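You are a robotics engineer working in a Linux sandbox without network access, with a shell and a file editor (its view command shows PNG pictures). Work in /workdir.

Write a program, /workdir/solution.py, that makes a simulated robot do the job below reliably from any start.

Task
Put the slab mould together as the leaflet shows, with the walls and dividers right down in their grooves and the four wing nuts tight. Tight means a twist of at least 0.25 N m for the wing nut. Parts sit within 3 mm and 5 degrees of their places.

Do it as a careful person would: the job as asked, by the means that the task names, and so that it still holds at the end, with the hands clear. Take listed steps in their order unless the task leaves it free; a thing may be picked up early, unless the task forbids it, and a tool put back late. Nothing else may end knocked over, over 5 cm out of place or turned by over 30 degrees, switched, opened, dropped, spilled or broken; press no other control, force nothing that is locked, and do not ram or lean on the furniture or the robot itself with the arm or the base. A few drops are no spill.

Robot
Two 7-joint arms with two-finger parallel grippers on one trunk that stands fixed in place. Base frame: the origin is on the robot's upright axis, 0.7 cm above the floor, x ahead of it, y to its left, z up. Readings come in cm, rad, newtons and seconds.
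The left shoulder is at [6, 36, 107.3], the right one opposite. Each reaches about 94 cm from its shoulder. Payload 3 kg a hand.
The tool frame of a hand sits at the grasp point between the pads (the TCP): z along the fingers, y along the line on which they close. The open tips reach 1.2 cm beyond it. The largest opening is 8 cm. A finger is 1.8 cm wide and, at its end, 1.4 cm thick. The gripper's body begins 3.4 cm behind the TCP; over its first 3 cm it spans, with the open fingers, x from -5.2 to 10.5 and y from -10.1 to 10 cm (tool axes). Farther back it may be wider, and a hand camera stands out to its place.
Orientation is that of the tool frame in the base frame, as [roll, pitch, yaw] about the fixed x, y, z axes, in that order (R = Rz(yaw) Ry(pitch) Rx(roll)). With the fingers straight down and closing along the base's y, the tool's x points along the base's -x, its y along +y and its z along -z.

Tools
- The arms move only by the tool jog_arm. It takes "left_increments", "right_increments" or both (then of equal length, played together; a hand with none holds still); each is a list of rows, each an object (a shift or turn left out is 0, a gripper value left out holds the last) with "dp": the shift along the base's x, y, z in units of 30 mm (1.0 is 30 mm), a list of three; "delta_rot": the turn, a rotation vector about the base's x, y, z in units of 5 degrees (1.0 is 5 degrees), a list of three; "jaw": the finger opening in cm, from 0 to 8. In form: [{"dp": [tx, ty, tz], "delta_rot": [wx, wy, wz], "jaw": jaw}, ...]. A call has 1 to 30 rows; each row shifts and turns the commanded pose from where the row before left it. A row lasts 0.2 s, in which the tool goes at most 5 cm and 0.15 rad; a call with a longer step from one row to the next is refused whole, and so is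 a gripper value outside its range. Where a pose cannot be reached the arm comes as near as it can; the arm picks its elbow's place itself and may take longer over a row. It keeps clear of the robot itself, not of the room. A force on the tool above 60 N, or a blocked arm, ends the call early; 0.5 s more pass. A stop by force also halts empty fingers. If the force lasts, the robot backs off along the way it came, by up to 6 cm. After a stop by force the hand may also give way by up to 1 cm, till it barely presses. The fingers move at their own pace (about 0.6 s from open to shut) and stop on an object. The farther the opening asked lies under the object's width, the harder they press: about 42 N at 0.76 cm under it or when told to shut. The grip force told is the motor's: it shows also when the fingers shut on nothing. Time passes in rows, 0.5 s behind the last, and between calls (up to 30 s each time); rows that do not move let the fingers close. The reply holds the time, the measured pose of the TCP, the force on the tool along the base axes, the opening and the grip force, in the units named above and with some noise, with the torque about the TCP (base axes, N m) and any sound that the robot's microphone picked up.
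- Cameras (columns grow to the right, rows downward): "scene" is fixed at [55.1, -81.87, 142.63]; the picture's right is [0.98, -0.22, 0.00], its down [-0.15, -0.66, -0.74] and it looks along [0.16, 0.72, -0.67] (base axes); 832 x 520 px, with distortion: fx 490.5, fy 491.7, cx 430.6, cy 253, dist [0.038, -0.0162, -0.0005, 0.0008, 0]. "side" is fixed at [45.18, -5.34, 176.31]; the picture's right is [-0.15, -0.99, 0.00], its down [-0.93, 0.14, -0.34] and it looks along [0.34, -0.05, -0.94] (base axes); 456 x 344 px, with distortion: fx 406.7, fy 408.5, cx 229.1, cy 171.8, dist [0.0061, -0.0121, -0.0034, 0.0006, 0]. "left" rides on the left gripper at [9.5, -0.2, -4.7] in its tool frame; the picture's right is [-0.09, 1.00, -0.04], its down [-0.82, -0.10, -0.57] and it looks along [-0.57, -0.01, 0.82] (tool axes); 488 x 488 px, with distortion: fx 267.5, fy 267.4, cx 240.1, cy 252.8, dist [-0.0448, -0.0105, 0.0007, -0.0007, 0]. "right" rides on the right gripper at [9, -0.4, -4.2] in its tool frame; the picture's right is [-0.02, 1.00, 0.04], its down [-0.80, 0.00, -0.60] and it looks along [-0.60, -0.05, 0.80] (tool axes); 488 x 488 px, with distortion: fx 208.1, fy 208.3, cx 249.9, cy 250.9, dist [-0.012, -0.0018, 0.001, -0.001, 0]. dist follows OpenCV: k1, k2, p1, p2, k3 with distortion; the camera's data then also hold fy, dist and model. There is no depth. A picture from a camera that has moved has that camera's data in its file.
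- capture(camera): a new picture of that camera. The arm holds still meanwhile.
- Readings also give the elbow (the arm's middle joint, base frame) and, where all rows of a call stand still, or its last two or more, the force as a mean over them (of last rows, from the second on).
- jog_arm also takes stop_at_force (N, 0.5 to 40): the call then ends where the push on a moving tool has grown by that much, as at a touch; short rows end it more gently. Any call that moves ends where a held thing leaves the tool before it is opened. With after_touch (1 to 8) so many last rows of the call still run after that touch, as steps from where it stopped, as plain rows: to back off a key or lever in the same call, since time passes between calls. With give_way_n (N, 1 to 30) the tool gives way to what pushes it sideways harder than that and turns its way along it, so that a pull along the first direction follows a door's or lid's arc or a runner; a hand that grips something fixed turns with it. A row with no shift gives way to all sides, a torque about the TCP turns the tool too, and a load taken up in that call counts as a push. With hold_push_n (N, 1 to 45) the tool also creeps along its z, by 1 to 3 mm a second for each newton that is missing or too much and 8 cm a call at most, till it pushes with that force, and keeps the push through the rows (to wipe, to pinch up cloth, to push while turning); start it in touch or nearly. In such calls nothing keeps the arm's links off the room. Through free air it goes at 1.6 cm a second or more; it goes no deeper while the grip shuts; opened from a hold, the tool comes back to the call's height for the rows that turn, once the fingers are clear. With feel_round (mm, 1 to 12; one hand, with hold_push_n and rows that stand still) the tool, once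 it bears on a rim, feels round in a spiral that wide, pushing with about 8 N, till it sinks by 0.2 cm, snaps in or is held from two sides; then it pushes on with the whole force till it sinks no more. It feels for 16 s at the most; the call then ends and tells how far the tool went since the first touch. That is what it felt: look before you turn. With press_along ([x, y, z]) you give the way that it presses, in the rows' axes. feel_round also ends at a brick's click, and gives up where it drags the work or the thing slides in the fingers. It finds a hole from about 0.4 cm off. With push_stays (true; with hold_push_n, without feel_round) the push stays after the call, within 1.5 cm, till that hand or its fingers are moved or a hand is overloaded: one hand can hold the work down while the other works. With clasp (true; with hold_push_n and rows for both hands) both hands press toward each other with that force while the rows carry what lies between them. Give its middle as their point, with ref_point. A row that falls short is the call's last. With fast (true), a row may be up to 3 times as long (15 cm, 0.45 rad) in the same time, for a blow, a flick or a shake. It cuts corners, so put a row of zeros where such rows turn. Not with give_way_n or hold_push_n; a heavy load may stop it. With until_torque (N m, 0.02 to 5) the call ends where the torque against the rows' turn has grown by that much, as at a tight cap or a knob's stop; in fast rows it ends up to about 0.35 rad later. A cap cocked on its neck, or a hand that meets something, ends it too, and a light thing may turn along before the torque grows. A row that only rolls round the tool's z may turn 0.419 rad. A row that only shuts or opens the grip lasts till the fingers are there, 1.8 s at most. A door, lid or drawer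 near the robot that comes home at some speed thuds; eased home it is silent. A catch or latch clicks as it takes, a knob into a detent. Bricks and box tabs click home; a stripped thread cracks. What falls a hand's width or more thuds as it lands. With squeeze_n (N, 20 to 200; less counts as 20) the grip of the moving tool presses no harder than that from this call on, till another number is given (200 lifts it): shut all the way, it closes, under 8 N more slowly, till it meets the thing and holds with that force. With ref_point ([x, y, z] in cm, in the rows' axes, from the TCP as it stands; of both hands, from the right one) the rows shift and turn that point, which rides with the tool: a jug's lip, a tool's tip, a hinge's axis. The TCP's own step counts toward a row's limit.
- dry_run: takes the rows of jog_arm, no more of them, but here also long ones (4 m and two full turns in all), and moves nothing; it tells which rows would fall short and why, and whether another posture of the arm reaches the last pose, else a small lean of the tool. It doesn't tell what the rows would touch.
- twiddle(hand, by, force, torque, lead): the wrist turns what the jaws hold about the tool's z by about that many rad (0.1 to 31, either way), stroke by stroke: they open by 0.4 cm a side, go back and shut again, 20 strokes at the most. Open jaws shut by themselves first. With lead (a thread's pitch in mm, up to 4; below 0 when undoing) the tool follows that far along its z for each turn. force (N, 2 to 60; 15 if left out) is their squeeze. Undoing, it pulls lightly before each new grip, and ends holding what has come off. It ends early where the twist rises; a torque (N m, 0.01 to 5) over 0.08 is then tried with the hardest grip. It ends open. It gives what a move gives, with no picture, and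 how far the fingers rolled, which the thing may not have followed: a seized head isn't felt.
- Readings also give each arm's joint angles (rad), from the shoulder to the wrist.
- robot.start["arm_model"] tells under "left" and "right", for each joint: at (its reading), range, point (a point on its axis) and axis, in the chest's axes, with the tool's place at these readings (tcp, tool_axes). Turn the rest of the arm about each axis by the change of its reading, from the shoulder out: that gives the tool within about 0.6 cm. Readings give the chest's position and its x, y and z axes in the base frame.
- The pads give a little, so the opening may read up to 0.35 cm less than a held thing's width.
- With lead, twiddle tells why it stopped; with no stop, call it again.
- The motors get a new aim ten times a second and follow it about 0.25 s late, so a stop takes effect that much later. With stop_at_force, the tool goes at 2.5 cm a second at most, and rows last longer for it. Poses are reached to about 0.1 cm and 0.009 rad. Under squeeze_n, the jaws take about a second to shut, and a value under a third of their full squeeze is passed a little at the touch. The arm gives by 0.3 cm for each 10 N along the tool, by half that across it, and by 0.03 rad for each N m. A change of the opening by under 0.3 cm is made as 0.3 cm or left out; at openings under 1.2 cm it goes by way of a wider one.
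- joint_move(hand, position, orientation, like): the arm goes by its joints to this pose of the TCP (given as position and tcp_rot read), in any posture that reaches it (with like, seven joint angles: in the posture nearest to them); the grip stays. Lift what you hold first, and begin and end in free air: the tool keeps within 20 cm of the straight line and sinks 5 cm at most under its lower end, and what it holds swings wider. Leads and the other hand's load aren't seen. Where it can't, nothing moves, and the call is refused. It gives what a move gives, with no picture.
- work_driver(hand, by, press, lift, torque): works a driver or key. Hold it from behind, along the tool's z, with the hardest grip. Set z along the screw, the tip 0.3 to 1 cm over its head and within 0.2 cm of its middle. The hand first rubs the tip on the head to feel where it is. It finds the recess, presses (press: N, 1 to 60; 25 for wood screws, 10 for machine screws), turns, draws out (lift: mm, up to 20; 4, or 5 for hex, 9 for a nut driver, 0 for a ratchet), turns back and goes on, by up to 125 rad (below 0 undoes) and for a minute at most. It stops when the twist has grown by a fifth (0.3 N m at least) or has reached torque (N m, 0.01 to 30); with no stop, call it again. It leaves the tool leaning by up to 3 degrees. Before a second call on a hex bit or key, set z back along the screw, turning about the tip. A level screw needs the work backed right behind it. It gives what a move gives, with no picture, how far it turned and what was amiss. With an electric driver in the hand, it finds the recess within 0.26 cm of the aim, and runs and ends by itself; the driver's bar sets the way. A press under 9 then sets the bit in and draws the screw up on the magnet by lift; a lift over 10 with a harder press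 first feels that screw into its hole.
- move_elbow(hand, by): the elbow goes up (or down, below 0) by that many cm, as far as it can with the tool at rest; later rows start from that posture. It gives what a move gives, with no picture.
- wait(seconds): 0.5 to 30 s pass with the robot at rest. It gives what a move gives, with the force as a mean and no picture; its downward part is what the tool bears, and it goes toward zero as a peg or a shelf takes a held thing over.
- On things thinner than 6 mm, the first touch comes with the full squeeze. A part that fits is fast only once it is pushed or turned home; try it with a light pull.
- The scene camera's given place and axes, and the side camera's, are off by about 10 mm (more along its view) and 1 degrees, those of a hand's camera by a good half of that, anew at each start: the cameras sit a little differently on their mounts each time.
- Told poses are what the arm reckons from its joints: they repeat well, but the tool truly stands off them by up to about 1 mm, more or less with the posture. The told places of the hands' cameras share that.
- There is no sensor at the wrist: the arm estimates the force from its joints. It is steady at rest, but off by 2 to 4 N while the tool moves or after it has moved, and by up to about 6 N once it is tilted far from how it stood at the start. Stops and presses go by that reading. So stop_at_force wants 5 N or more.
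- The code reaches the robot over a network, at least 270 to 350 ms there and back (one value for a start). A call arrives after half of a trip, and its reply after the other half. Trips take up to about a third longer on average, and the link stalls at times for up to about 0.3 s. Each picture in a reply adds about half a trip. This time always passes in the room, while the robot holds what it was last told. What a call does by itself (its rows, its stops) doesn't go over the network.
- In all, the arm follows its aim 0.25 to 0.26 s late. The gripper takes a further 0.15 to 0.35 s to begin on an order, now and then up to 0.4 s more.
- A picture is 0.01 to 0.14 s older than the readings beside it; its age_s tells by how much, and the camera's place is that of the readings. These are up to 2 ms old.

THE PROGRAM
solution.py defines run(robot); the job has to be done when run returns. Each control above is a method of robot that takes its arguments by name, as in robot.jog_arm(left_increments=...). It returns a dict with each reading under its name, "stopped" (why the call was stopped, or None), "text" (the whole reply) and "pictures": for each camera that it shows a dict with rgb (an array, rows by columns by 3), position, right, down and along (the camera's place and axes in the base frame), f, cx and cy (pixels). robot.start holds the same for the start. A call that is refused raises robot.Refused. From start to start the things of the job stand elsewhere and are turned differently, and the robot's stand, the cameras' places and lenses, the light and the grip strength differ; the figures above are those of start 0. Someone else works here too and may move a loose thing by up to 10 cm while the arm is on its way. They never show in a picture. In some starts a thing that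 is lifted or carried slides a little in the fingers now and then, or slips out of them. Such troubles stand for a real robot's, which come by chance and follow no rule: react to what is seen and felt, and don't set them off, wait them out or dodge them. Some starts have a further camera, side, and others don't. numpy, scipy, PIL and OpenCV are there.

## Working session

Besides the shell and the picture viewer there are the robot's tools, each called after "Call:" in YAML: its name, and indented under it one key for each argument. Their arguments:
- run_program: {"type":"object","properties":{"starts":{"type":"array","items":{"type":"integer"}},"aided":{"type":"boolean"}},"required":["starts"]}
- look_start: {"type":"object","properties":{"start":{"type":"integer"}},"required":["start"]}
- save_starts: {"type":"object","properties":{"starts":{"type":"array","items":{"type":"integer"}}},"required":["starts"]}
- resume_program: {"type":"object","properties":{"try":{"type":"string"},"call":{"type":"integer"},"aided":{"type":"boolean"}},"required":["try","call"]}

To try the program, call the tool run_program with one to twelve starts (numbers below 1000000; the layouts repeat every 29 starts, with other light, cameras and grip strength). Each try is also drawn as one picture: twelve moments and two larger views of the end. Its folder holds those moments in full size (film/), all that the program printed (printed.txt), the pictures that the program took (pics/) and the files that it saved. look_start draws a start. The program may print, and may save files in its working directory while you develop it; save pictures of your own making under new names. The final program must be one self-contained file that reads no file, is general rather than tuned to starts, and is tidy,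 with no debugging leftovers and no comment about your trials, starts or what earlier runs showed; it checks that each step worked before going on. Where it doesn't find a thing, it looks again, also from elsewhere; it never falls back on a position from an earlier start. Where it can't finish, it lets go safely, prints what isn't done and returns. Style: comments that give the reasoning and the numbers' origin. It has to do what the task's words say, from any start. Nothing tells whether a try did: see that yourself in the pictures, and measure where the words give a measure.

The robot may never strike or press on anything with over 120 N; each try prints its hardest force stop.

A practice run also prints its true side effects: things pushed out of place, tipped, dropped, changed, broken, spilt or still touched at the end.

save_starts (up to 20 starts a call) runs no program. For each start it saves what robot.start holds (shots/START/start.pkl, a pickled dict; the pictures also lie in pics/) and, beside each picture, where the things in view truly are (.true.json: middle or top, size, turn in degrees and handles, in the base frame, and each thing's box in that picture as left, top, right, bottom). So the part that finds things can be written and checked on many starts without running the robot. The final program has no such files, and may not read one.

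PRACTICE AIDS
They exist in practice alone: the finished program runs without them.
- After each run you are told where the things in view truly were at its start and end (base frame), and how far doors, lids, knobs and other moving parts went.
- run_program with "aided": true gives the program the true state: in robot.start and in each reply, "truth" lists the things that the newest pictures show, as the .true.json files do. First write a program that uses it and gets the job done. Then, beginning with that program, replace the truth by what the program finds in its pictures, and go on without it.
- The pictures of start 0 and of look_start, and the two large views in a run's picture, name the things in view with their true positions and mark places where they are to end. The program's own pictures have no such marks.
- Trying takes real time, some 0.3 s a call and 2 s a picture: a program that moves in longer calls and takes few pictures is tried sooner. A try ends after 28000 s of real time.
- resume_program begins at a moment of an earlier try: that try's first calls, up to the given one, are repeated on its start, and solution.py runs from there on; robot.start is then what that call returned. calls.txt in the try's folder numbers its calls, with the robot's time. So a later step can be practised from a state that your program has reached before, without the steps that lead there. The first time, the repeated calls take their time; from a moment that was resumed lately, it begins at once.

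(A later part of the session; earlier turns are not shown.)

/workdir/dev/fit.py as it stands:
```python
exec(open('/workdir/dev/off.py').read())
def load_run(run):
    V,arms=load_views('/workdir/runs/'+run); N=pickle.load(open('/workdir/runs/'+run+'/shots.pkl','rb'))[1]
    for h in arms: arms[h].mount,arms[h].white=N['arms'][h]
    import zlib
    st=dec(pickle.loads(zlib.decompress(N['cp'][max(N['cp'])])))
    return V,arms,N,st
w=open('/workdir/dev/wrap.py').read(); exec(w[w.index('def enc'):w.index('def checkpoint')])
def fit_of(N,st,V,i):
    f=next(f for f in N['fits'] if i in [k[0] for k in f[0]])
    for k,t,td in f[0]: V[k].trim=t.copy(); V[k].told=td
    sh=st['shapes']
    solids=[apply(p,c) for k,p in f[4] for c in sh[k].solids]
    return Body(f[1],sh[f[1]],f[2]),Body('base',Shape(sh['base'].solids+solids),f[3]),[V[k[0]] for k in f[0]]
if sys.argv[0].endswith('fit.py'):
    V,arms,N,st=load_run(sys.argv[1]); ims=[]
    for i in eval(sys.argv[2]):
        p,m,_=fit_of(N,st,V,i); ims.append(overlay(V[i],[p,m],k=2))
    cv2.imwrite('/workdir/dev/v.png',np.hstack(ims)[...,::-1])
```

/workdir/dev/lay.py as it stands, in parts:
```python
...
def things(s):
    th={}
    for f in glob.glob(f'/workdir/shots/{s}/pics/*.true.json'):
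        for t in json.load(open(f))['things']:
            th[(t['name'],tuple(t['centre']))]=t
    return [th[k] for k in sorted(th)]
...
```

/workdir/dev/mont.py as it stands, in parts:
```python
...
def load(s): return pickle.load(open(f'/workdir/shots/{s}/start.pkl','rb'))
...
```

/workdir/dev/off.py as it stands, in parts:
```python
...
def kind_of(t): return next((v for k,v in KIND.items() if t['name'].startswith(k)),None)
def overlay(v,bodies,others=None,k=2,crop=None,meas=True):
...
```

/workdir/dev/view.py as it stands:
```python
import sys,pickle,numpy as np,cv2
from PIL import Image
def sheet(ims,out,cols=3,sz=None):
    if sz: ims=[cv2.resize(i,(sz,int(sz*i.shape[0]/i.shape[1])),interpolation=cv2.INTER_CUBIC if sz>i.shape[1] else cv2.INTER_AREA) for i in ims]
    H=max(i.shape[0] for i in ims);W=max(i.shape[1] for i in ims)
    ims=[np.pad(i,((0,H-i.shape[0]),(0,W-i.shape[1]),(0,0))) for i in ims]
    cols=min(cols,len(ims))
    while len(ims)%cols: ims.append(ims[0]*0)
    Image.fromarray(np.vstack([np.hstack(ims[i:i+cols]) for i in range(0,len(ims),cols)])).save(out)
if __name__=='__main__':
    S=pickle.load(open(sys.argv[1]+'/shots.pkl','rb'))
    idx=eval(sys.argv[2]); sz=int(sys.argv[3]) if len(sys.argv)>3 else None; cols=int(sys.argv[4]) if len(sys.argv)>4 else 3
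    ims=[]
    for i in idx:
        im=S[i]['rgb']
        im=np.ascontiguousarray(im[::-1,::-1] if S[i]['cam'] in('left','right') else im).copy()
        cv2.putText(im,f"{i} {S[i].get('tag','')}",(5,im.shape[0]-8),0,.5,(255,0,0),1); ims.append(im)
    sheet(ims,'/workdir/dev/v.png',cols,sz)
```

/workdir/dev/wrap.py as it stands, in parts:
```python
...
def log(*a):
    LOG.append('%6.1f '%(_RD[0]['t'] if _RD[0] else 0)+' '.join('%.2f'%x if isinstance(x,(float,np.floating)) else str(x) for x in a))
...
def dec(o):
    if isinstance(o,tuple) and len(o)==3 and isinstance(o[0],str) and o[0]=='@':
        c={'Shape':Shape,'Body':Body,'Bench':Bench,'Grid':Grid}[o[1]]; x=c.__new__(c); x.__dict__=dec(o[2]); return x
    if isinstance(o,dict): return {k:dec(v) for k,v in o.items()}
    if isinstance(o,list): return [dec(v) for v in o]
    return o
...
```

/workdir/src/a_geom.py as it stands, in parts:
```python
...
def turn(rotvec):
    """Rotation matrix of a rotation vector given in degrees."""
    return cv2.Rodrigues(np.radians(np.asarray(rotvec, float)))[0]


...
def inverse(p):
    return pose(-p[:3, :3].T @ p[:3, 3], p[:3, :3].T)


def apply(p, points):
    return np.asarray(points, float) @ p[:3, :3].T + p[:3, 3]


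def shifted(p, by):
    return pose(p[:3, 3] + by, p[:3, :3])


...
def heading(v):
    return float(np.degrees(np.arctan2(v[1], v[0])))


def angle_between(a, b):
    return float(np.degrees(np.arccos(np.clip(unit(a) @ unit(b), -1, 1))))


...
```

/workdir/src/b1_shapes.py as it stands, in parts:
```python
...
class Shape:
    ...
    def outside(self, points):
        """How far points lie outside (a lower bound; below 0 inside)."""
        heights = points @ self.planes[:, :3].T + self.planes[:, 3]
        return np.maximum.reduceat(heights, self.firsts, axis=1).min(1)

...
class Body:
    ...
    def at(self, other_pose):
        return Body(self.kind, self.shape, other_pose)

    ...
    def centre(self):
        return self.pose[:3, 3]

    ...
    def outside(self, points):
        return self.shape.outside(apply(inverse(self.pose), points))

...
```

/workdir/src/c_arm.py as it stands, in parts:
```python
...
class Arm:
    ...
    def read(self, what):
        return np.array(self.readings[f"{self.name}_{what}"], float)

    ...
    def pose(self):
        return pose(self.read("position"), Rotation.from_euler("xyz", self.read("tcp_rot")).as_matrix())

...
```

```bash
cd /workdir && cat > dev/calls.py <<'EOF'
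# calls.py RUN t0 t1 [arm]
import sys,pickle,numpy as np,re
exec(open('/workdir/src/a_geom.py').read()); np.set_printoptions(suppress=True,precision=2,linewidth=220)
C=pickle.load(open(f'/workdir/runs/{sys.argv[1]}/shots.pkl','rb'))[1]['calls']
for c in C:
    if float(sys.argv[2])<=c[1]<=float(sys.argv[3]) and c[2] in (sys.argv[4:] or ('left','right')):
        T=c[6]; print(re.sub(' +',' ',' '.join(map(str,(c[0],c[1],c[2][0],c[3],''.join(f'{k[:4]}{v}' for k,v in c[4].items()),T[:3,3],'y%.0f t%.0f'%(heading(-T[:3,0]),angle_between(T[:3,2],-Z)),'q',c[7].round(1),'w',c[9],'F',c[10],(c[5] or '')[11:18])))))
EOF
python3 dev/calls.py 024_start100 1780 1793; grep -h "141" runs/024_start100/calls.txt | cut -c1-300 | head -3; python3 - <<'EOF'
import pickle,glob,numpy as np
np.set_printoptions(suppress=True,precision=2,linewidth=220)
for r in sorted(glob.glob('/workdir/runs/024*')):
    C=pickle.load(open(r+'/shots.pkl','rb'))[1]['calls']
    print(r[-8:],[(h,round(max(abs(c[7][2]) for c in C if c[2]==h),2),next((c[1] for c in C if c[2]==h and abs(c[7][2])>1.3),None)) for h in ('left','right')])
    if r.endswith('100'): print([c[12] for c in C if c[5] and '141' in c[5]][0][:900])
EOF
```

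```text
739 1783.5 l 24 [59.48 28.34 78.06] y47 t10 q [ 0.5 0.5 -0.3 2.3 0.8 0.3 0.3] w 5.28 F [-0.5 1.8 -1.1] 
741 1785.9 l 5 stop6.0 [59.5 28.36 76.32] y47 t10 q [ 0.5 0.6 -0.2 2.2 0.9 0.3 0.3] w 5.28 F [0. 0.7 1.2] 
742 1788.0 l 13 stop5.0 [59.48 28.34 75.97] y47 t10 q [ 0.5 0.6 -0.2 2.2 0.9 0.3 0.3] w 5.28 F [-1. 0. 1.] row 7 (
743 1789.1 l 1 [59.49 28.32 75.97] y47 t10 q [ 0.5 0.6 -0.2 2.2 0.9 0.3 0.3] w 5.28 F [-0.7 -0.2 0.5] 
744 1790.9 l 1 [59.48 28.34 76.11] y47 t10 q [ 0.5 0.6 -0.2 2.2 0.9 0.3 0.3] w 0.93 F [-1.9 1.3 0.8] 
745 1792.2 l 1 [59.49 28.67 77.62] y47 t10 q [ 0.5 0.5 -0.3 2.3 0.8 0.3 0.3] w 0.28 F [-0.6 1.3 2.4] row 1 (
141 382.6 s jog_arm
574 1412.2 s jog_arm
575 1414.3 s jog_arm
start100 [('left', np.float64(0.85), None), ('right', np.float64(0.87), None)]
t: 1792.2
left_position: [59.49, 28.67, 77.62]
left_tcp_rot: [-2.971, 0.009, -2.321]
left_ft_force: [-0.6, 1.3, 2.4]
left_wrist_torque: [0.1, -0.12, 0.01]
left_gripper_width: 0.28
left_grip_force: 55.2
left_joint angles: [0.483, 0.543, -0.274, 2.257, 0.824, 0.291, 0.291]
left_elbow: [27.5, 27.21, 130.3]
right_position: [45.04, -50.08, 99.26]
right_tcp_rot: [3.138, -0.003, -3.135]
right_ft_force: [0.1, -0.2, -3.1]
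right_wrist_torque: [-0.08, -0.01, 0.11]
right_gripper_width: 3.2
right_grip_force: 0.0
right_joint angles: [0.075, -0.316, -0.424, 2.601, -0.169, 0.841, -0.223]
right_elbow: [3.62, -39.61, 139.69]
left joints allow a turn about the tool's z of: [5.411, -1.92]
chest position: [0.02, -0.03, 107.3]
chest axes: [[1.0, 0.0, -0.0003], [0.0, 1.0, 0.0003], [0.0003, -0.0003, 1.0]]
stops so far: 1, the hardest at 141 N
stopped in row 1 (left hand): the force on the tool passed its limit 
start106 [('left', np.float64(0.62), None), ('right', np.float64(0.75), None)]
start107 [('left', np.float64(0.61), None), ('right', np.float64(0.85), None)]
start112 [('left', np.float64(0.6), None), ('right', np.float64(0.83), None)]
start114 [('left', np.float64(1.12), None), ('right', np.float64(0.74), None)]
start115 [('left', np.float64(0.52), None), ('right', np.float64(0.82), None)]
_start87 [('left', np.float64(0.6), None), ('right', np.float64(0.61), None)]
_start91 [('left', np.float64(0.78), None), ('right', np.float64(0.77), None)]
_start94 [('left', np.float64(0.74), None), ('right', np.float64(1.07), None)]
_start96 [('left', np.float64(0.67), None), ('right', np.float64(0.77), None)]
_start98 [('left', np.float64(0.73), None), ('right', np.float64(0.8), None)]
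_start99 [('left', np.float64(2.16), 687.0), ('right', np.float64(0.85), None)]
```

```bash
cd /workdir && cat > dev/nutpicks.py <<'EOF'
import sys,pickle,glob,re,numpy as np
np.set_printoptions(suppress=True,precision=1,linewidth=200)
for r in sorted(glob.glob('/workdir/runs/'+sys.argv[1])):
    C=pickle.load(open(r+'/shots.pkl','rb'))[1]['calls']
    L=[re.sub(' +',' ',l).strip() for l in open(r+'/log.txt')]
    for i,l in enumerate(L):
        if ' pick ' in l and 'wing nut' in l and 'aside' in L[i-1]:
            t=float(l.split()[0]); z=float(re.search(r'([\d.]+) ?\] y',l)[1])
            rest=L[i+1:next((j for j in range(i+1,len(L)) if 'CHECKPOINT' in L[j]),len(L))]
            c=next((c for c in C if c[1]>t and c[4].get('stop_at_force')),None)
            g=next((x for x in rest if ' grip ' in x),''); tr=next((x.split('TROUBLE ')[1][4:22] for x in rest if 'TROUBLE' in x),'')
            fit=[x for x in L[:i] if 'nut fit' in x][-1]; up=re.findall(r'-?[\d.]+',fit)[-3:]
            if len(sys.argv)>2 or tr: print(r.split('start')[-1],t,l.split('nut ')[1].replace('tilt','t').replace('open ','o').replace('cost ','c'),'up',*up,'|',' '.join(g.split()[3:9]),tr,'%.2f'%(c[6][2,3]-z) if 'met' in tr else '')
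EOF
python3 dev/nutpicks.py '024*' all
```

```text
100 1311.4 [71.9 23. 76.3] y166 t10 off [0.42 1.4 0.9 ] o5.32 c18.91 up 0.28 0.96 0. | grip 3.25 span 3.92 dz -0.26  
100 1524.9 [59.9 28.7 75.8] y45 t26 off [0.01 0.97 0.3 ] o3.80 c12.27 up 0.01 1. 0. |  fingers met someth 0.49
100 1563.8 [59.9 28.8 75.8] y46 t15 off [-0.01 0.89 0.3 ] o3.64 c13.59 up -0.01 1. 0. |  fingers met someth 0.42
100 1606.2 [59.9 28.8 75.9] y46 t26 off [0.01 0.97 0.3 ] o3.80 c15.27 up 0.01 1. -0. |  fingers met someth 0.43
100 1650.5 [59.9 28.8 75.8] y45 t15 off [-0.01 0.89 0.3 ] o3.80 c12.58 up -0.01 1. 0. |  fingers met someth 0.42
100 1690.6 [59.9 28.8 75.9] y-134 t30 off [0. 0.98 0.3 ] o3.64 c17.25 up 0. 1. 0. |  fingers met someth 0.41
100 1733.4 [59.9 28.8 75.9] y-134 t40 off [-0. 0.98 0.3 ] o3.64 c18.10 up -0. 1. 0. |  fingers met someth 0.39
100 1775.6 [59.5 28.3 76.3] y47 t10 off [0.01 1.44 0.9 ] o5.31 c18.36 up 0.01 1. 0. | grip 0.93 span 3.91 dz -0.19 left hand did not  
100 1907.8 [61.4 31.1 75.6] y0 t0 off [0. 0. 0.41] o4.78 c4.01 up 0. 0. 1. | grip 3.23 span 3.38 dz 0.02  
107 1469.5 [66. 30.2 76.8] y-10 t10 off [0.16 0.81 0.3 ] o4.90 c3.73 up 0.19 0.98 0. |  fingers met someth 0.81
107 1504.0 [66. 30.2 76.8] y-11 t10 off [0.18 0.81 0.3 ] o4.90 c6.73 up 0.22 0.98 0. |  fingers met someth 0.83
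107 1539.8 [66. 30.2 76.6] y-10 t0 off [0.14 0.67 0.3 ] o4.90 c8.71 up 0.21 0.98 0. | grip 3.30 span 3.50 dz -0.19  
107 1908.0 [61.5 21.7 76. ] y-124 t10 off [0.26 0.7 0.3 ] o4.32 c5.96 up 0.35 0.94 0. | grip 1.87 span 2.92 dz -0.18  
107 1958.5 [64.2 27.7 76.8] y-12 t48 off [ 0.01 1.04 -0.19] o4.90 c18.41 up 0.01 0.91 -0.42 | grip 3.39 span 3.50 dz -0.11  
114 1145.0 [78. 18.3 77.3] y-175 t10 off [-0.32 1.42 0.9 ] o5.35 c20.30 up -0.22 0.98 0. | grip 3.28 span 3.95 dz -0.32  
114 1348.8 [69.7 11.9 76.6] y-101 t10 off [-0.17 0.83 0.3 ] o4.28 c6.01 up -0.2 0.98 0. | grip 1.59 span 2.88 dz -0.19  
114 1556.2 [78.1 12.3 76.6] y-71 t0 off [0.16 0.69 0.3 ] o4.35 c6.21 up 0.22 0.98 0. | grip 1.10 span 2.95 dz -0.28  
114 1608.5 [78.8 23.1 76.7] y-119 t26 off [ 0.07 1.02 -0.17] o4.87 c20.00 up 0.06 0.9 -0.42 | grip 3.28 span 3.47 dz -0.06  
114 1808.9 [69.6 20.5 76.7] y12 t15 off [-0.22 0.88 0.3 ] o4.82 c5.71 up -0.24 0.97 0. | grip 3.25 span 3.42 dz -0.21  
87 1248.2 [63.1 9.6 75.6] y-112 t10 off [0.38 1.39 0.3 ] o4.45 c23.10 up 0.26 0.96 0. | grip 0.97 span 4.05 dz -0.04  
87 1344.0 [75.6 17.5 75.4] y-133 t0 off [0. 0. 0.37] o4.93 c1.71 up 0. 0. 1. | grip 3.43 span 3.53 dz 0.01  
87 1553.3 [78. 19.1 75.7] y-67 t15 off [0.28 0.51 0.3 ] o4.69 c4.71 up 0.48 0.88 0. | grip 2.14 span 3.29 dz -0.08 wing nut slipped o 
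91 1230.0 [65.6 22.8 77.2] y-15 t10 off [-0.01 1.44 0.9 ] o5.34 c18.51 up -0.01 1. 0. | grip 0.85 span 3.94 dz -0.24 wing nut slipped o 
91 1285.2 [71. 27.3 77.3] y46 t15 off [0.15 0.88 0.3 ] o4.84 c5.12 up 0.17 0.99 0. | grip 3.24 span 3.44 dz -0.20  
91 1475.8 [65.3 34.3 77.1] y-107 t10 off [-0.43 1.39 0.9 ] o5.35 c18.71 up -0.29 0.96 0. | grip 0.00 span 3.95 dz -0.34 fingers missed the 
91 1529.7 [68.4 35.7 77.3] y38 t31 off [-0.05 1.05 -0.19] o4.86 c15.93 up -0.05 0.91 -0.42 | grip 3.29 span 3.46 dz -0.11  
94 180.1 [61.9 14.2 76.3] y-143 t0 off [-0.46 1.27 0.3 ] o4.16 c7.91 up -0.34 0.94 0. | grip 0.85 span 2.76 dz -0.07  
94 1206.9 [60.8 21. 76.2] y-127 t0 off [-0.04 0.74 -0.04] o5.14 c1.71 up -0.05 0.91 -0.42 | grip 3.59 span 3.74 dz 0.03  
94 1253.5 [67.2 43.4 75.8] y-29 t48 off [-0.21 0.87 0.3 ] o5.10 c11.85 up -0.23 0.97 0. | grip 3.54 span 3.70 dz -0.17  
94 1434.2 [67.2 18.2 76.3] y-109 t0 off [0. 0. 0.32] o5.11 c1.71 up 0. 0. 1. | grip 3.66 span 3.71 dz 0.00  
94 1636.4 [63.3 26.2 76.4] y60 t26 off [-0.07 0.96 -0.15] o5.15 c15.02 up -0.06 0.9 -0.42 | grip 3.56 span 3.75 dz 0.00  
96 1170.3 [61.9 24.1 77.2] y-113 t10 off [0.03 1.44 0.9 ] o5.33 c18.82 up 0.02 1. 0. | grip 0.99 span 3.93 dz -0.22  
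96 1387.4 [71.7 20.5 76.4] y-100 t0 off [0.34 0.79 0.3 ] o4.00 c6.61 up -0.35 0.93 0. |  fingers met someth 0.52
96 1430.4 [71.6 21.1 76.5] y-93 t10 off [-0.27 0.7 0.3 ] o4.00 c3.81 up -0.36 0.93 0. |  fingers met someth 0.60
96 1471.2 [71.6 21.1 76.4] y-94 t0 off [-0.22 0.58 0.3 ] o4.00 c4.81 up -0.35 0.94 0. |  fingers met someth 0.58
96 1512.7 [71.5 21.1 76.5] y-93 t10 off [-0.27 0.71 0.3 ] o4.00 c6.81 up -0.36 0.93 0. |  fingers met someth 0.59
96 1558.4 [71.5 21. 76.4] y-92 t0 off [-0.22 0.59 0.3 ] o4.00 c7.81 up -0.35 0.94 0. |  fingers met someth 0.58
96 1600.7 [71.5 21. 76.4] y-91 t0 off [-0.22 0.57 0.3 ] o4.00 c7.81 up -0.36 0.93 -0. |  fingers met someth 0.59
96 1642.0 [71.5 21. 77.2] y-92 t0 off [-0.49 1.33 0.3 ] o4.00 c7.81 up -0.34 0.94 0. | grip 1.03 span 2.60 dz -0.16  
96 1693.8 [63. 32.5 77.2] y89 t10 off [0.28 1.42 0.9 ] o5.33 c19.03 up 0.19 0.98 0. | grip 3.31 span 3.93 dz -0.32  
96 1917.5 [72.1 29.2 77.4] y-42 t26 off [ 0.02 1.07 -0.2 ] o4.83 c18.74 up 0.02 0.91 -0.42 | grip 3.31 span 3.43 dz -0.15  
98 1416.7 [61.8 22.5 77.2] y-101 t10 off [-0.38 1.42 0.9 ] o5.32 c18.54 up -0.26 0.97 0. | grip 3.25 span 3.92 dz -0.31  
98 1679.3 [63. 26.1 77.3] y-108 t15 off [-0.2 0.89 0.3 ] o4.79 c4.81 up -0.22 0.98 0. | grip 3.22 span 3.39 dz -0.21 left hand did not  
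99 1338.1 [59.5 20. 76.6] y43 t10 off [-0.36 1.43 0.3 ] o3.95 c27.05 up -0.24 0.97 0. | grip 3.01 span 3.71 dz -1.01  
99 1555.9 [59.8 23. 76.2] y-97 t10 off [ 0.18 1.38 -0.35] o5.30 c11.71 up 0.12 0.9 -0.42 | grip 3.15 span 3.90 dz -0.45  
99 1611.7 [62.7 27.7 76.1] y-161 t15 off [-0.22 0.9 0.3 ] o4.73 c4.99 up -0.23 0.97 0. | grip 3.15 span 3.33 dz -0.12  
```

```bash
cd /workdir && cat > dev/nutview.py <<'EOF'
# nutview.py run:t ... -> last 3 pictures before t, cropped round the nearest nut, with boards' outlines
import sys; A=sys.argv[1:]; sys.argv=['x']
exec(open('/workdir/dev/fit.py').read()); import zlib
ims=[]
for a in A:
    r,t=a.split(':'); t=float(t); V,arms,N,_=load_run(r)
    call=min(c[0] for c in N['calls'] if c[1]>t); st=dec(pickle.loads(zlib.decompress(N['cp'][max(k for k in N['cp'] if k<call)])))
    vs=[v for v in V if v.pic['t']<=t][-4:]; tcp=vs[-1].pic['tcp']
    nut=min((b for b in st['loose'] if b.kind=='wing nut'),key=lambda b:np.linalg.norm(b.centre-tcp))
    for v in vs:
        bs=[b.at(shifted(b.pose,.4*Z)) for b in st['boards']]
        im=overlay(v,[nut]+bs,[],k=3,crop=(nut.centre,65)); ims.append(im)
    print(a,nut.centre,st['bench'].height,[round(float(b.outside(nut.centre[None]-.6*Z)[0]),2) for b in st['boards']])
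sheet(ims,'/workdir/dev/v.png',4)
EOF
OMP_NUM_THREADS=1 python3 dev/nutview.py 024_start100:1534 024_start96:1439 024_start107:1476
```

```text
024_start100:1534 [60.161 28.939 74.908] 74.101774831885 [44.47, 2.34]
024_start96:1439 [72.144 21.052 75.753] 75.11619212246275 [37.06, 1.28]
024_start107:1476 [66.227 30.063 76.042] 74.52251694960313 [0.54, 46.34]
```

View /workdir/dev/v.png

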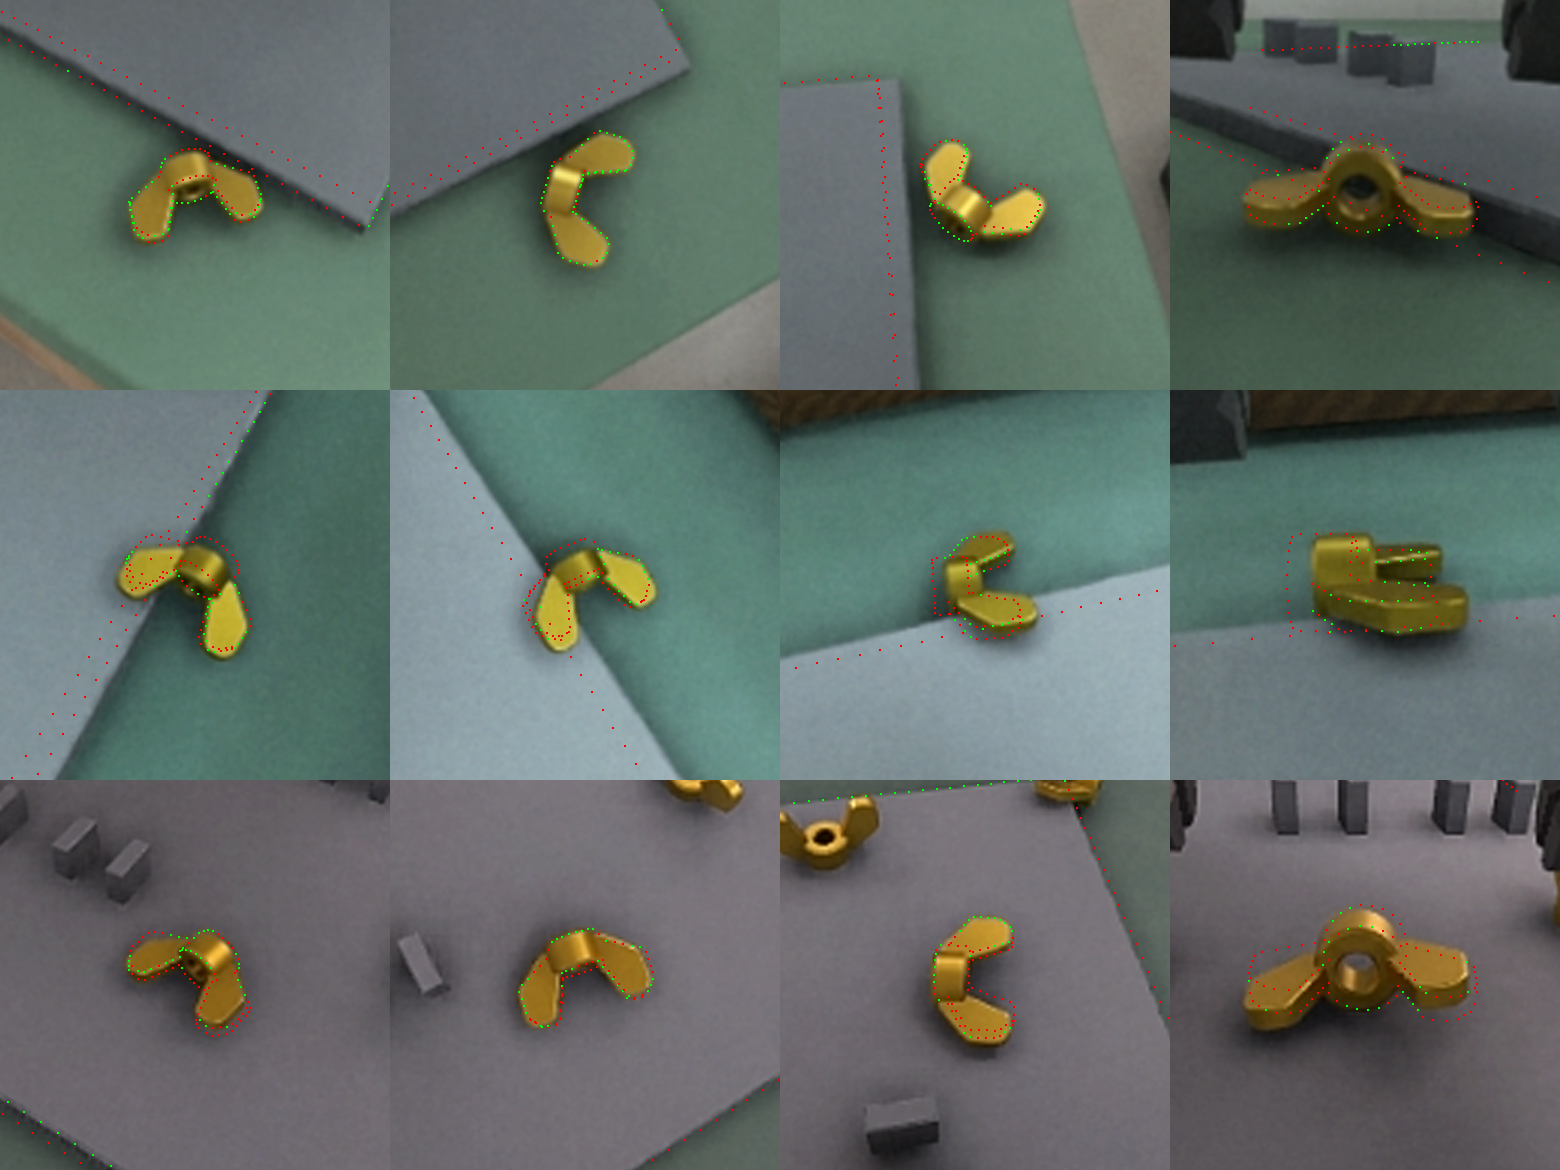

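```bash
cd /workdir && cat dev/lay.py | head -20; cat > dev/t1.py <<'EOF'
exec(open('/workdir/dev/off.py').read())
np.set_printoptions(precision=2)
for s in list(range(0,29,3))+[58,1000]:
    T=things(s); base=next(t for t in T if t['name'].startswith('slab')); sc=max(base['size'])/29.6
    for nm,ks in (('wall board',('long wall','short wall')),('divider board',('white divider','blue divider'))):
        b=next((t for t in T if t['name']==nm),None)
        if not b: continue
        P=pose(b['middle'],turn(b['turn']*Z))
        print(s,nm[:4],'%.3f'%sc,np.array(b['size'])/sc,b['turn'],[(apply(inverse(P),t['middle'])[:2]/sc).round(1).tolist() for t in T if kind_of(t) in ks])
EOF
python3 dev/t1.py 2>&1 | tail -24
```

```text
import json,glob,numpy as np,cv2,pickle
from PIL import Image
def things(s):
    th={}
    for f in glob.glob(f'/workdir/shots/{s}/pics/*.true.json'):
        for t in json.load(open(f))['things']:
            th[(t['name'],tuple(t['centre']))]=t
    return [th[k] for k in sorted(th)]
if __name__=='__main__':
    col={'slab':(120,60,20),'long m':(220,160,60),'short m':(220,160,60),'long w':(0,0,0),'short b':(0,100,255),'clamp':(160,80,40),'wing':(255,0,0),'div':(180,180,180),'wall':(180,180,180)}
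    S=sorted(int(x.split('/')[-1]) for x in glob.glob('/workdir/shots/*'))
    ims=[]
    k=3.2
    for s in S:
        im=np.full((190,380,3),255,np.uint8)
        T=things(s)
        for t in T:
            c=[v for n,v in col.items() if t['name'].startswith(n)]
            c=c[0] if c else (0,200,0)
            if t['name']=='wing nut' and t['tilt']==0: c=(0,160,0)
Traceback (most recent call last):
  File "/workdir/dev/t1.py", line 8, in <module>
    P=pose(b['middle'],turn(b['turn']*Z))
           ~^^^^^^^^^^
KeyError: 'middle'
```

```bash
cd /workdir && ls && wc -l src/* && cat src/a_geom.py src/b1_shapes.py
```

```text
build.sh
dev
lg.sh
pics
resume.sh
runs
shots
solution.py
src
start0
   100 src/a_geom.py
   166 src/b1_shapes.py
   211 src/b2_view.py
   338 src/b3_search.py
   248 src/c_arm.py
   251 src/d_scene.py
   294 src/e_handling.py
   533 src/f_job.py
  2141 total
"""Assemble the slab mould in the leaflet's order, using the two hand cameras.

Lengths are in cm and angles in degrees unless a name or comment says otherwise.
A pose is a 4 x 4 matrix in the robot's base frame.
"""
import collections
import contextlib
import copy
import functools
import itertools

import cv2
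import numpy as np
from scipy import ndimage
from scipy.spatial import ConvexHull
from scipy.spatial.transform import Rotation

X, Y, Z = np.eye(3)


class Trouble(Exception):
    """A step did not go as planned; the caller looks again and retries."""


# --------------------------------------------------------------------------
# Poses
# --------------------------------------------------------------------------

def unit(v):
    v = np.asarray(v, float)
    return v / (np.linalg.norm(v, axis=-1, keepdims=True) + 1e-12)


def turn(rotvec):
    """Rotation matrix of a rotation vector given in degrees."""
    return cv2.Rodrigues(np.radians(np.asarray(rotvec, float)))[0]


def rotvec_of(rotation):
    return np.degrees(Rotation.from_matrix(rotation).as_rotvec())


def pose(at=(0, 0, 0), rotation=None):
    result = np.eye(4)
    result[:3, 3] = at
    if rotation is not None:
        result[:3, :3] = rotation
    return result


def inverse(p):
    return pose(-p[:3, :3].T @ p[:3, 3], p[:3, :3].T)


def apply(p, points):
    return np.asarray(points, float) @ p[:3, :3].T + p[:3, 3]


def shifted(p, by):
    return pose(p[:3, 3] + by, p[:3, :3])


def nudged(p, step):
    """The pose after a shift step[:3] and a turn step[3:6] in its own axes."""
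    return p @ pose(step[:3], turn(step[3:6]))


def heading(v):
    return float(np.degrees(np.arctan2(v[1], v[0])))


def angle_between(a, b):
    return float(np.degrees(np.arccos(np.clip(unit(a) @ unit(b), -1, 1))))


def swing(a, b):
    """Rotation vector of the shortest turn from direction a to direction b."""
    return unit(np.cross(a, b)) * angle_between(a, b)


def wrapped(angle, about=0.0):
    return (angle - about + 180) % 360 - 180 + about


def apart(a, b):
    """Distance and angle between two poses."""
    return (float(np.linalg.norm(a[:3, 3] - b[:3, 3])),
            float(np.linalg.norm(rotvec_of(a[:3, :3] @ b[:3, :3].T))))


def between(a, b, share):
    return pose(a[:3, 3] + share * (b[:3, 3] - a[:3, 3]),
                turn(share * rotvec_of(b[:3, :3] @ a[:3, :3].T)) @ a[:3, :3])


def hand_pose(at, yaw=0.0, lean=0.0):
    """Fingers down, the camera facing `yaw`; `lean` swings the tips that way."""
    return pose(at, turn(yaw * Z) @ turn(-lean * Y) @ np.diag([-1.0, 1.0, -1.0]))




# --------------------------------------------------------------------------
# Shapes of the kit and of the gripper
# --------------------------------------------------------------------------

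class Shape:
    """A union of convex solids, with sample points along its outer edges."""

    def __init__(self, solids, scale=1.0, spacing=0.5, above=-np.inf):
        self.solids = [np.unique(np.array(corners, float), axis=0) for corners in solids]
        hulls = [np.unique(ConvexHull(corners).equations.round(6), axis=0) for corners in self.solids]
        self.planes = np.concatenate(hulls)
        self.firsts = np.cumsum([0] + [len(planes) for planes in hulls[:-1]])
        points, normals = [], []
        for corners, planes in zip(self.solids, hulls):
            touching = abs(corners @ planes[:, :3].T + planes[:, 3]) < 1e-3
            for pair in itertools.combinations(range(len(planes)), 2):
                ends = corners[touching[:, pair].all(1)]
                if len(ends) == 2:
                    count = int(np.linalg.norm(ends[1] - ends[0]) / spacing) + 1
                    points += list(ends[0] + np.outer((np.arange(count) + 0.5) / count, ends[1] - ends[0]))
                    normals += [planes[pair, :3]] * count
        points, normals = np.array(points), np.array(normals)
        # Where another solid continues one of the two faces there is no edge.
        free = np.all([self.outside(points + np.array(mix) @ normals) > 0
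                       for mix in ((0.02, 0.02), (0.02, -0.01), (-0.01, 0.02))], axis=0)
        free &= points[:, 2] > above
        self.points, self.normals = points[free], normals[free]
        self.tangents = unit(np.cross(self.normals[:, 0], self.normals[:, 1]))
        # A blunt edge shows only where it is part of the outline.
        self.sharp = (self.normals[:, 0] * self.normals[:, 1]).sum(1) < 0.3
        self.scale = 1.0
        self.resize(scale)

    def resize(self, factor):
        self.scale *= factor
        self.points = self.points * factor
        self.planes[:, 3] *= factor
        self.solids = [corners * factor for corners in self.solids]
        self.corners = np.concatenate(self.solids)
        self.low, self.high = self.corners.min(0), self.corners.max(0)
        self.size = self.high - self.low

    def outside(self, points):
        """How far points lie outside (a lower bound; below 0 inside)."""
        heights = points @ self.planes[:, :3].T + self.planes[:, 3]
        return np.maximum.reduceat(heights, self.firsts, axis=1).min(1)

    def hides(self, eye, points, margin):
        """Which lines of sight from the eye to the points pass through the shape."""
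        rays = (points - eye).T + 1e-9
        a, b = (self.low - margin - eye)[:, None] / rays, (self.high + margin - eye)[:, None] / rays
        hidden = np.minimum(a, b).max(0, initial=0) < np.maximum(a, b).min(0, initial=1)
        if hidden.any():   # only lines through the bounding box need the full test
            rate = rays.T[hidden] @ self.planes[:, :3].T + 1e-12
            crossing = (margin - self.planes[:, :3] @ eye - self.planes[:, 3]) / rate
            enters = np.maximum.reduceat(np.where(rate < 0, crossing, 0), self.firsts, axis=1).clip(0, None)
            leaves = np.minimum.reduceat(np.where(rate > 0, crossing, 1), self.firsts, axis=1).clip(None, 1)
            hidden[hidden] = (enters < leaves).any(1)
        return hidden


class Body:
    """A shape of some kind at a pose."""

    def __init__(self, kind, shape, at):
        self.kind, self.shape, self.pose = kind, shape, at

    def at(self, other_pose):
        return Body(self.kind, self.shape, other_pose)

    @property
    def centre(self):
        return self.pose[:3, 3]

    @property
    def points(self):
        return apply(self.pose, self.shape.points)

    @property
    def corners(self):
        return apply(self.pose, self.shape.corners)

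    def outside(self, points):
        return self.shape.outside(apply(inverse(self.pose), points))

    def hides(self, eye, points, margin):
        back = inverse(self.pose)
        return self.shape.hides(apply(back, eye), apply(back, points), margin)

    def gap(self, others, enough=1.0):
        """The smallest distance to other bodies, counted up to `enough`."""
        least = enough
        for other in others:
            for a, b in ((self, other), (other, self)):
                points = apply(inverse(a.pose) @ b.pose, b.shape.points)
                near = ((points > a.shape.low - enough) & (points < a.shape.high + enough)).all(1)
                if near.any():
                    least = min(least, a.shape.outside(points[near]).min())
        return least


def box(*spans):
    """Corners of a box; each span is (low, high), or a length about zero."""
    return list(itertools.product(*[s if np.ndim(s) else (-s / 2, s / 2) for s in spans]))


def rod(x, y, diameter, heights, sides=12):
    return [(x + diameter / 2 * np.cos(a), y + diameter / 2 * np.sin(a), z)
            for a in np.arange(sides) * 2 * np.pi / sides for z in heights]


def combed(size, at, width, y=None, z=None):
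    """The three blocks that two cuts of this width at x = -at and +at leave."""
    spans = ((-size[0] / 2, -at - width / 2), 2 * at - width, (at + width / 2, size[0] / 2))
    return [box(span, y or size[1], z or size[2]) for span in spans]


# The kit's proportions, for a base 29.6 long. Kits differ in size by some
# percent, all parts alike, so the scale is measured on the base. The base's
# origin is the middle of its white floor, a part's origin is its own middle.
SIZES = {"base": (29.6, 23.2, 2.25), "long wall": (26.9, 1.2, 5.6), "short wall": (16.2, 1.2, 5.6),
         "white divider": (22.2, 0.4, 4.9), "blue divider": (15.16, 0.4, 4.9),
         "clamp bar": (23.4, 2.2, 1.3), "wing nut": (3.6, 1.5, 2.1)}
FLOOR = box(21.04, 15.06, (0, 0)) + box(21.1, 15.12, (-0.6, -0.03))
GROOVE_DEPTH = 0.6
STUDS = [(x, y) for x in (-11.25, 11.25) for y in (-10.25, 10.25)]
STUD_TOP = 7.25
WING = ((0.55, -0.85), (1.8, -0.15), (1.8, 0.65), (1.45, 1.05), (1.0, 1.05), (0.55, -0.15))
SOLIDS = {
    "floor": [FLOOR],
    "base": [box(29.5, 23.1, (-2.25, -GROOVE_DEPTH)), FLOOR]
    + [box(29.5, (8.92 * s, 11.55 * s), (-GROOVE_DEPTH, -0.04)) for s in (-1, 1)]
    + [box((13.54 * s, 14.75 * s), 17.84, (-GROOVE_DEPTH, -0.04)) for s in (-1, 1)]
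    + [rod(x, y, 0.6, (0, STUD_TOP), 8) for x, y in STUDS],
    # A wall's grooves are on its +y face.
    "long wall": [box(26.9, (-0.6, 0.1), 5.6)] + combed(SIZES["long wall"], 11.25, 1.35, y=(0.1, 0.6)),
    "short wall": [box(16.2, (-0.6, 0.1), 5.6)] + combed(SIZES["short wall"], 2.617, 0.52, y=(0.1, 0.6)),
    # White dividers are slotted from above, blue ones from below.
    "white divider": [box(22.2, 0.4, (-2.45, 0))] + combed(SIZES["white divider"], 3.617, 0.5, z=(0, 2.45)),
    "blue divider": [box(15.16, 0.4, (0, 2.45))] + combed(SIZES["blue divider"], 2.617, 0.5, z=(-2.45, 0)),
    "clamp bar": [box(*SIZES["clamp bar"])],
    "wing nut": [rod(0, 0, 1.5, (-1.05, -0.15))]
    + [[(s * x, y, z) for x, z in WING for y in (-0.2, 0.2)] for s in (-1, 1)],
}
STUD_TIP = Shape([rod(0, 0, 0.6, (-0.9, -0.15), 16) + rod(0, 0, 0.42, (0,), 16)], spacing=0.06)


@functools.lru_cache(maxsize=None)
def finger_shape(opening):
    """Both fingers in the tool frame: pads 1.8 x 1.4, thickening toward the body."""
    inner = opening / 2
    return Shape([[(x, s * (inner + y), z) for x in (-wide, wide) for y, z in outline] for s in (-1, 1)
                  for wide, outline in ((0.9, ((0, 1.2), (1.4, 1.2), (1.45, -0.6), (0, -0.6))),
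                                        (1.05, ((0, -0.6), (1.5, -0.6), (2.6, -2.3), (2.6, -3.4), (0, -3.4))))],
                 spacing=0.3)


PALM = Shape([box(4.2, 20.4, (-10, -3.4)), box((-5.2, -2), 3.2, (-8.4, -4.4))])
WRIST = Shape([box((2, 11), 3.2, (-9, -4.6)), rod(0, 0, 11, (-28, -10), 8)], spacing=1.0)


def gripper(tool, opening):
    """Fingers, palm, and the wrist with its camera, as bodies."""
    return [Body("hand", shape, tool) for shape in (finger_shape(round(opening, 1)), PALM, WRIST)]
```

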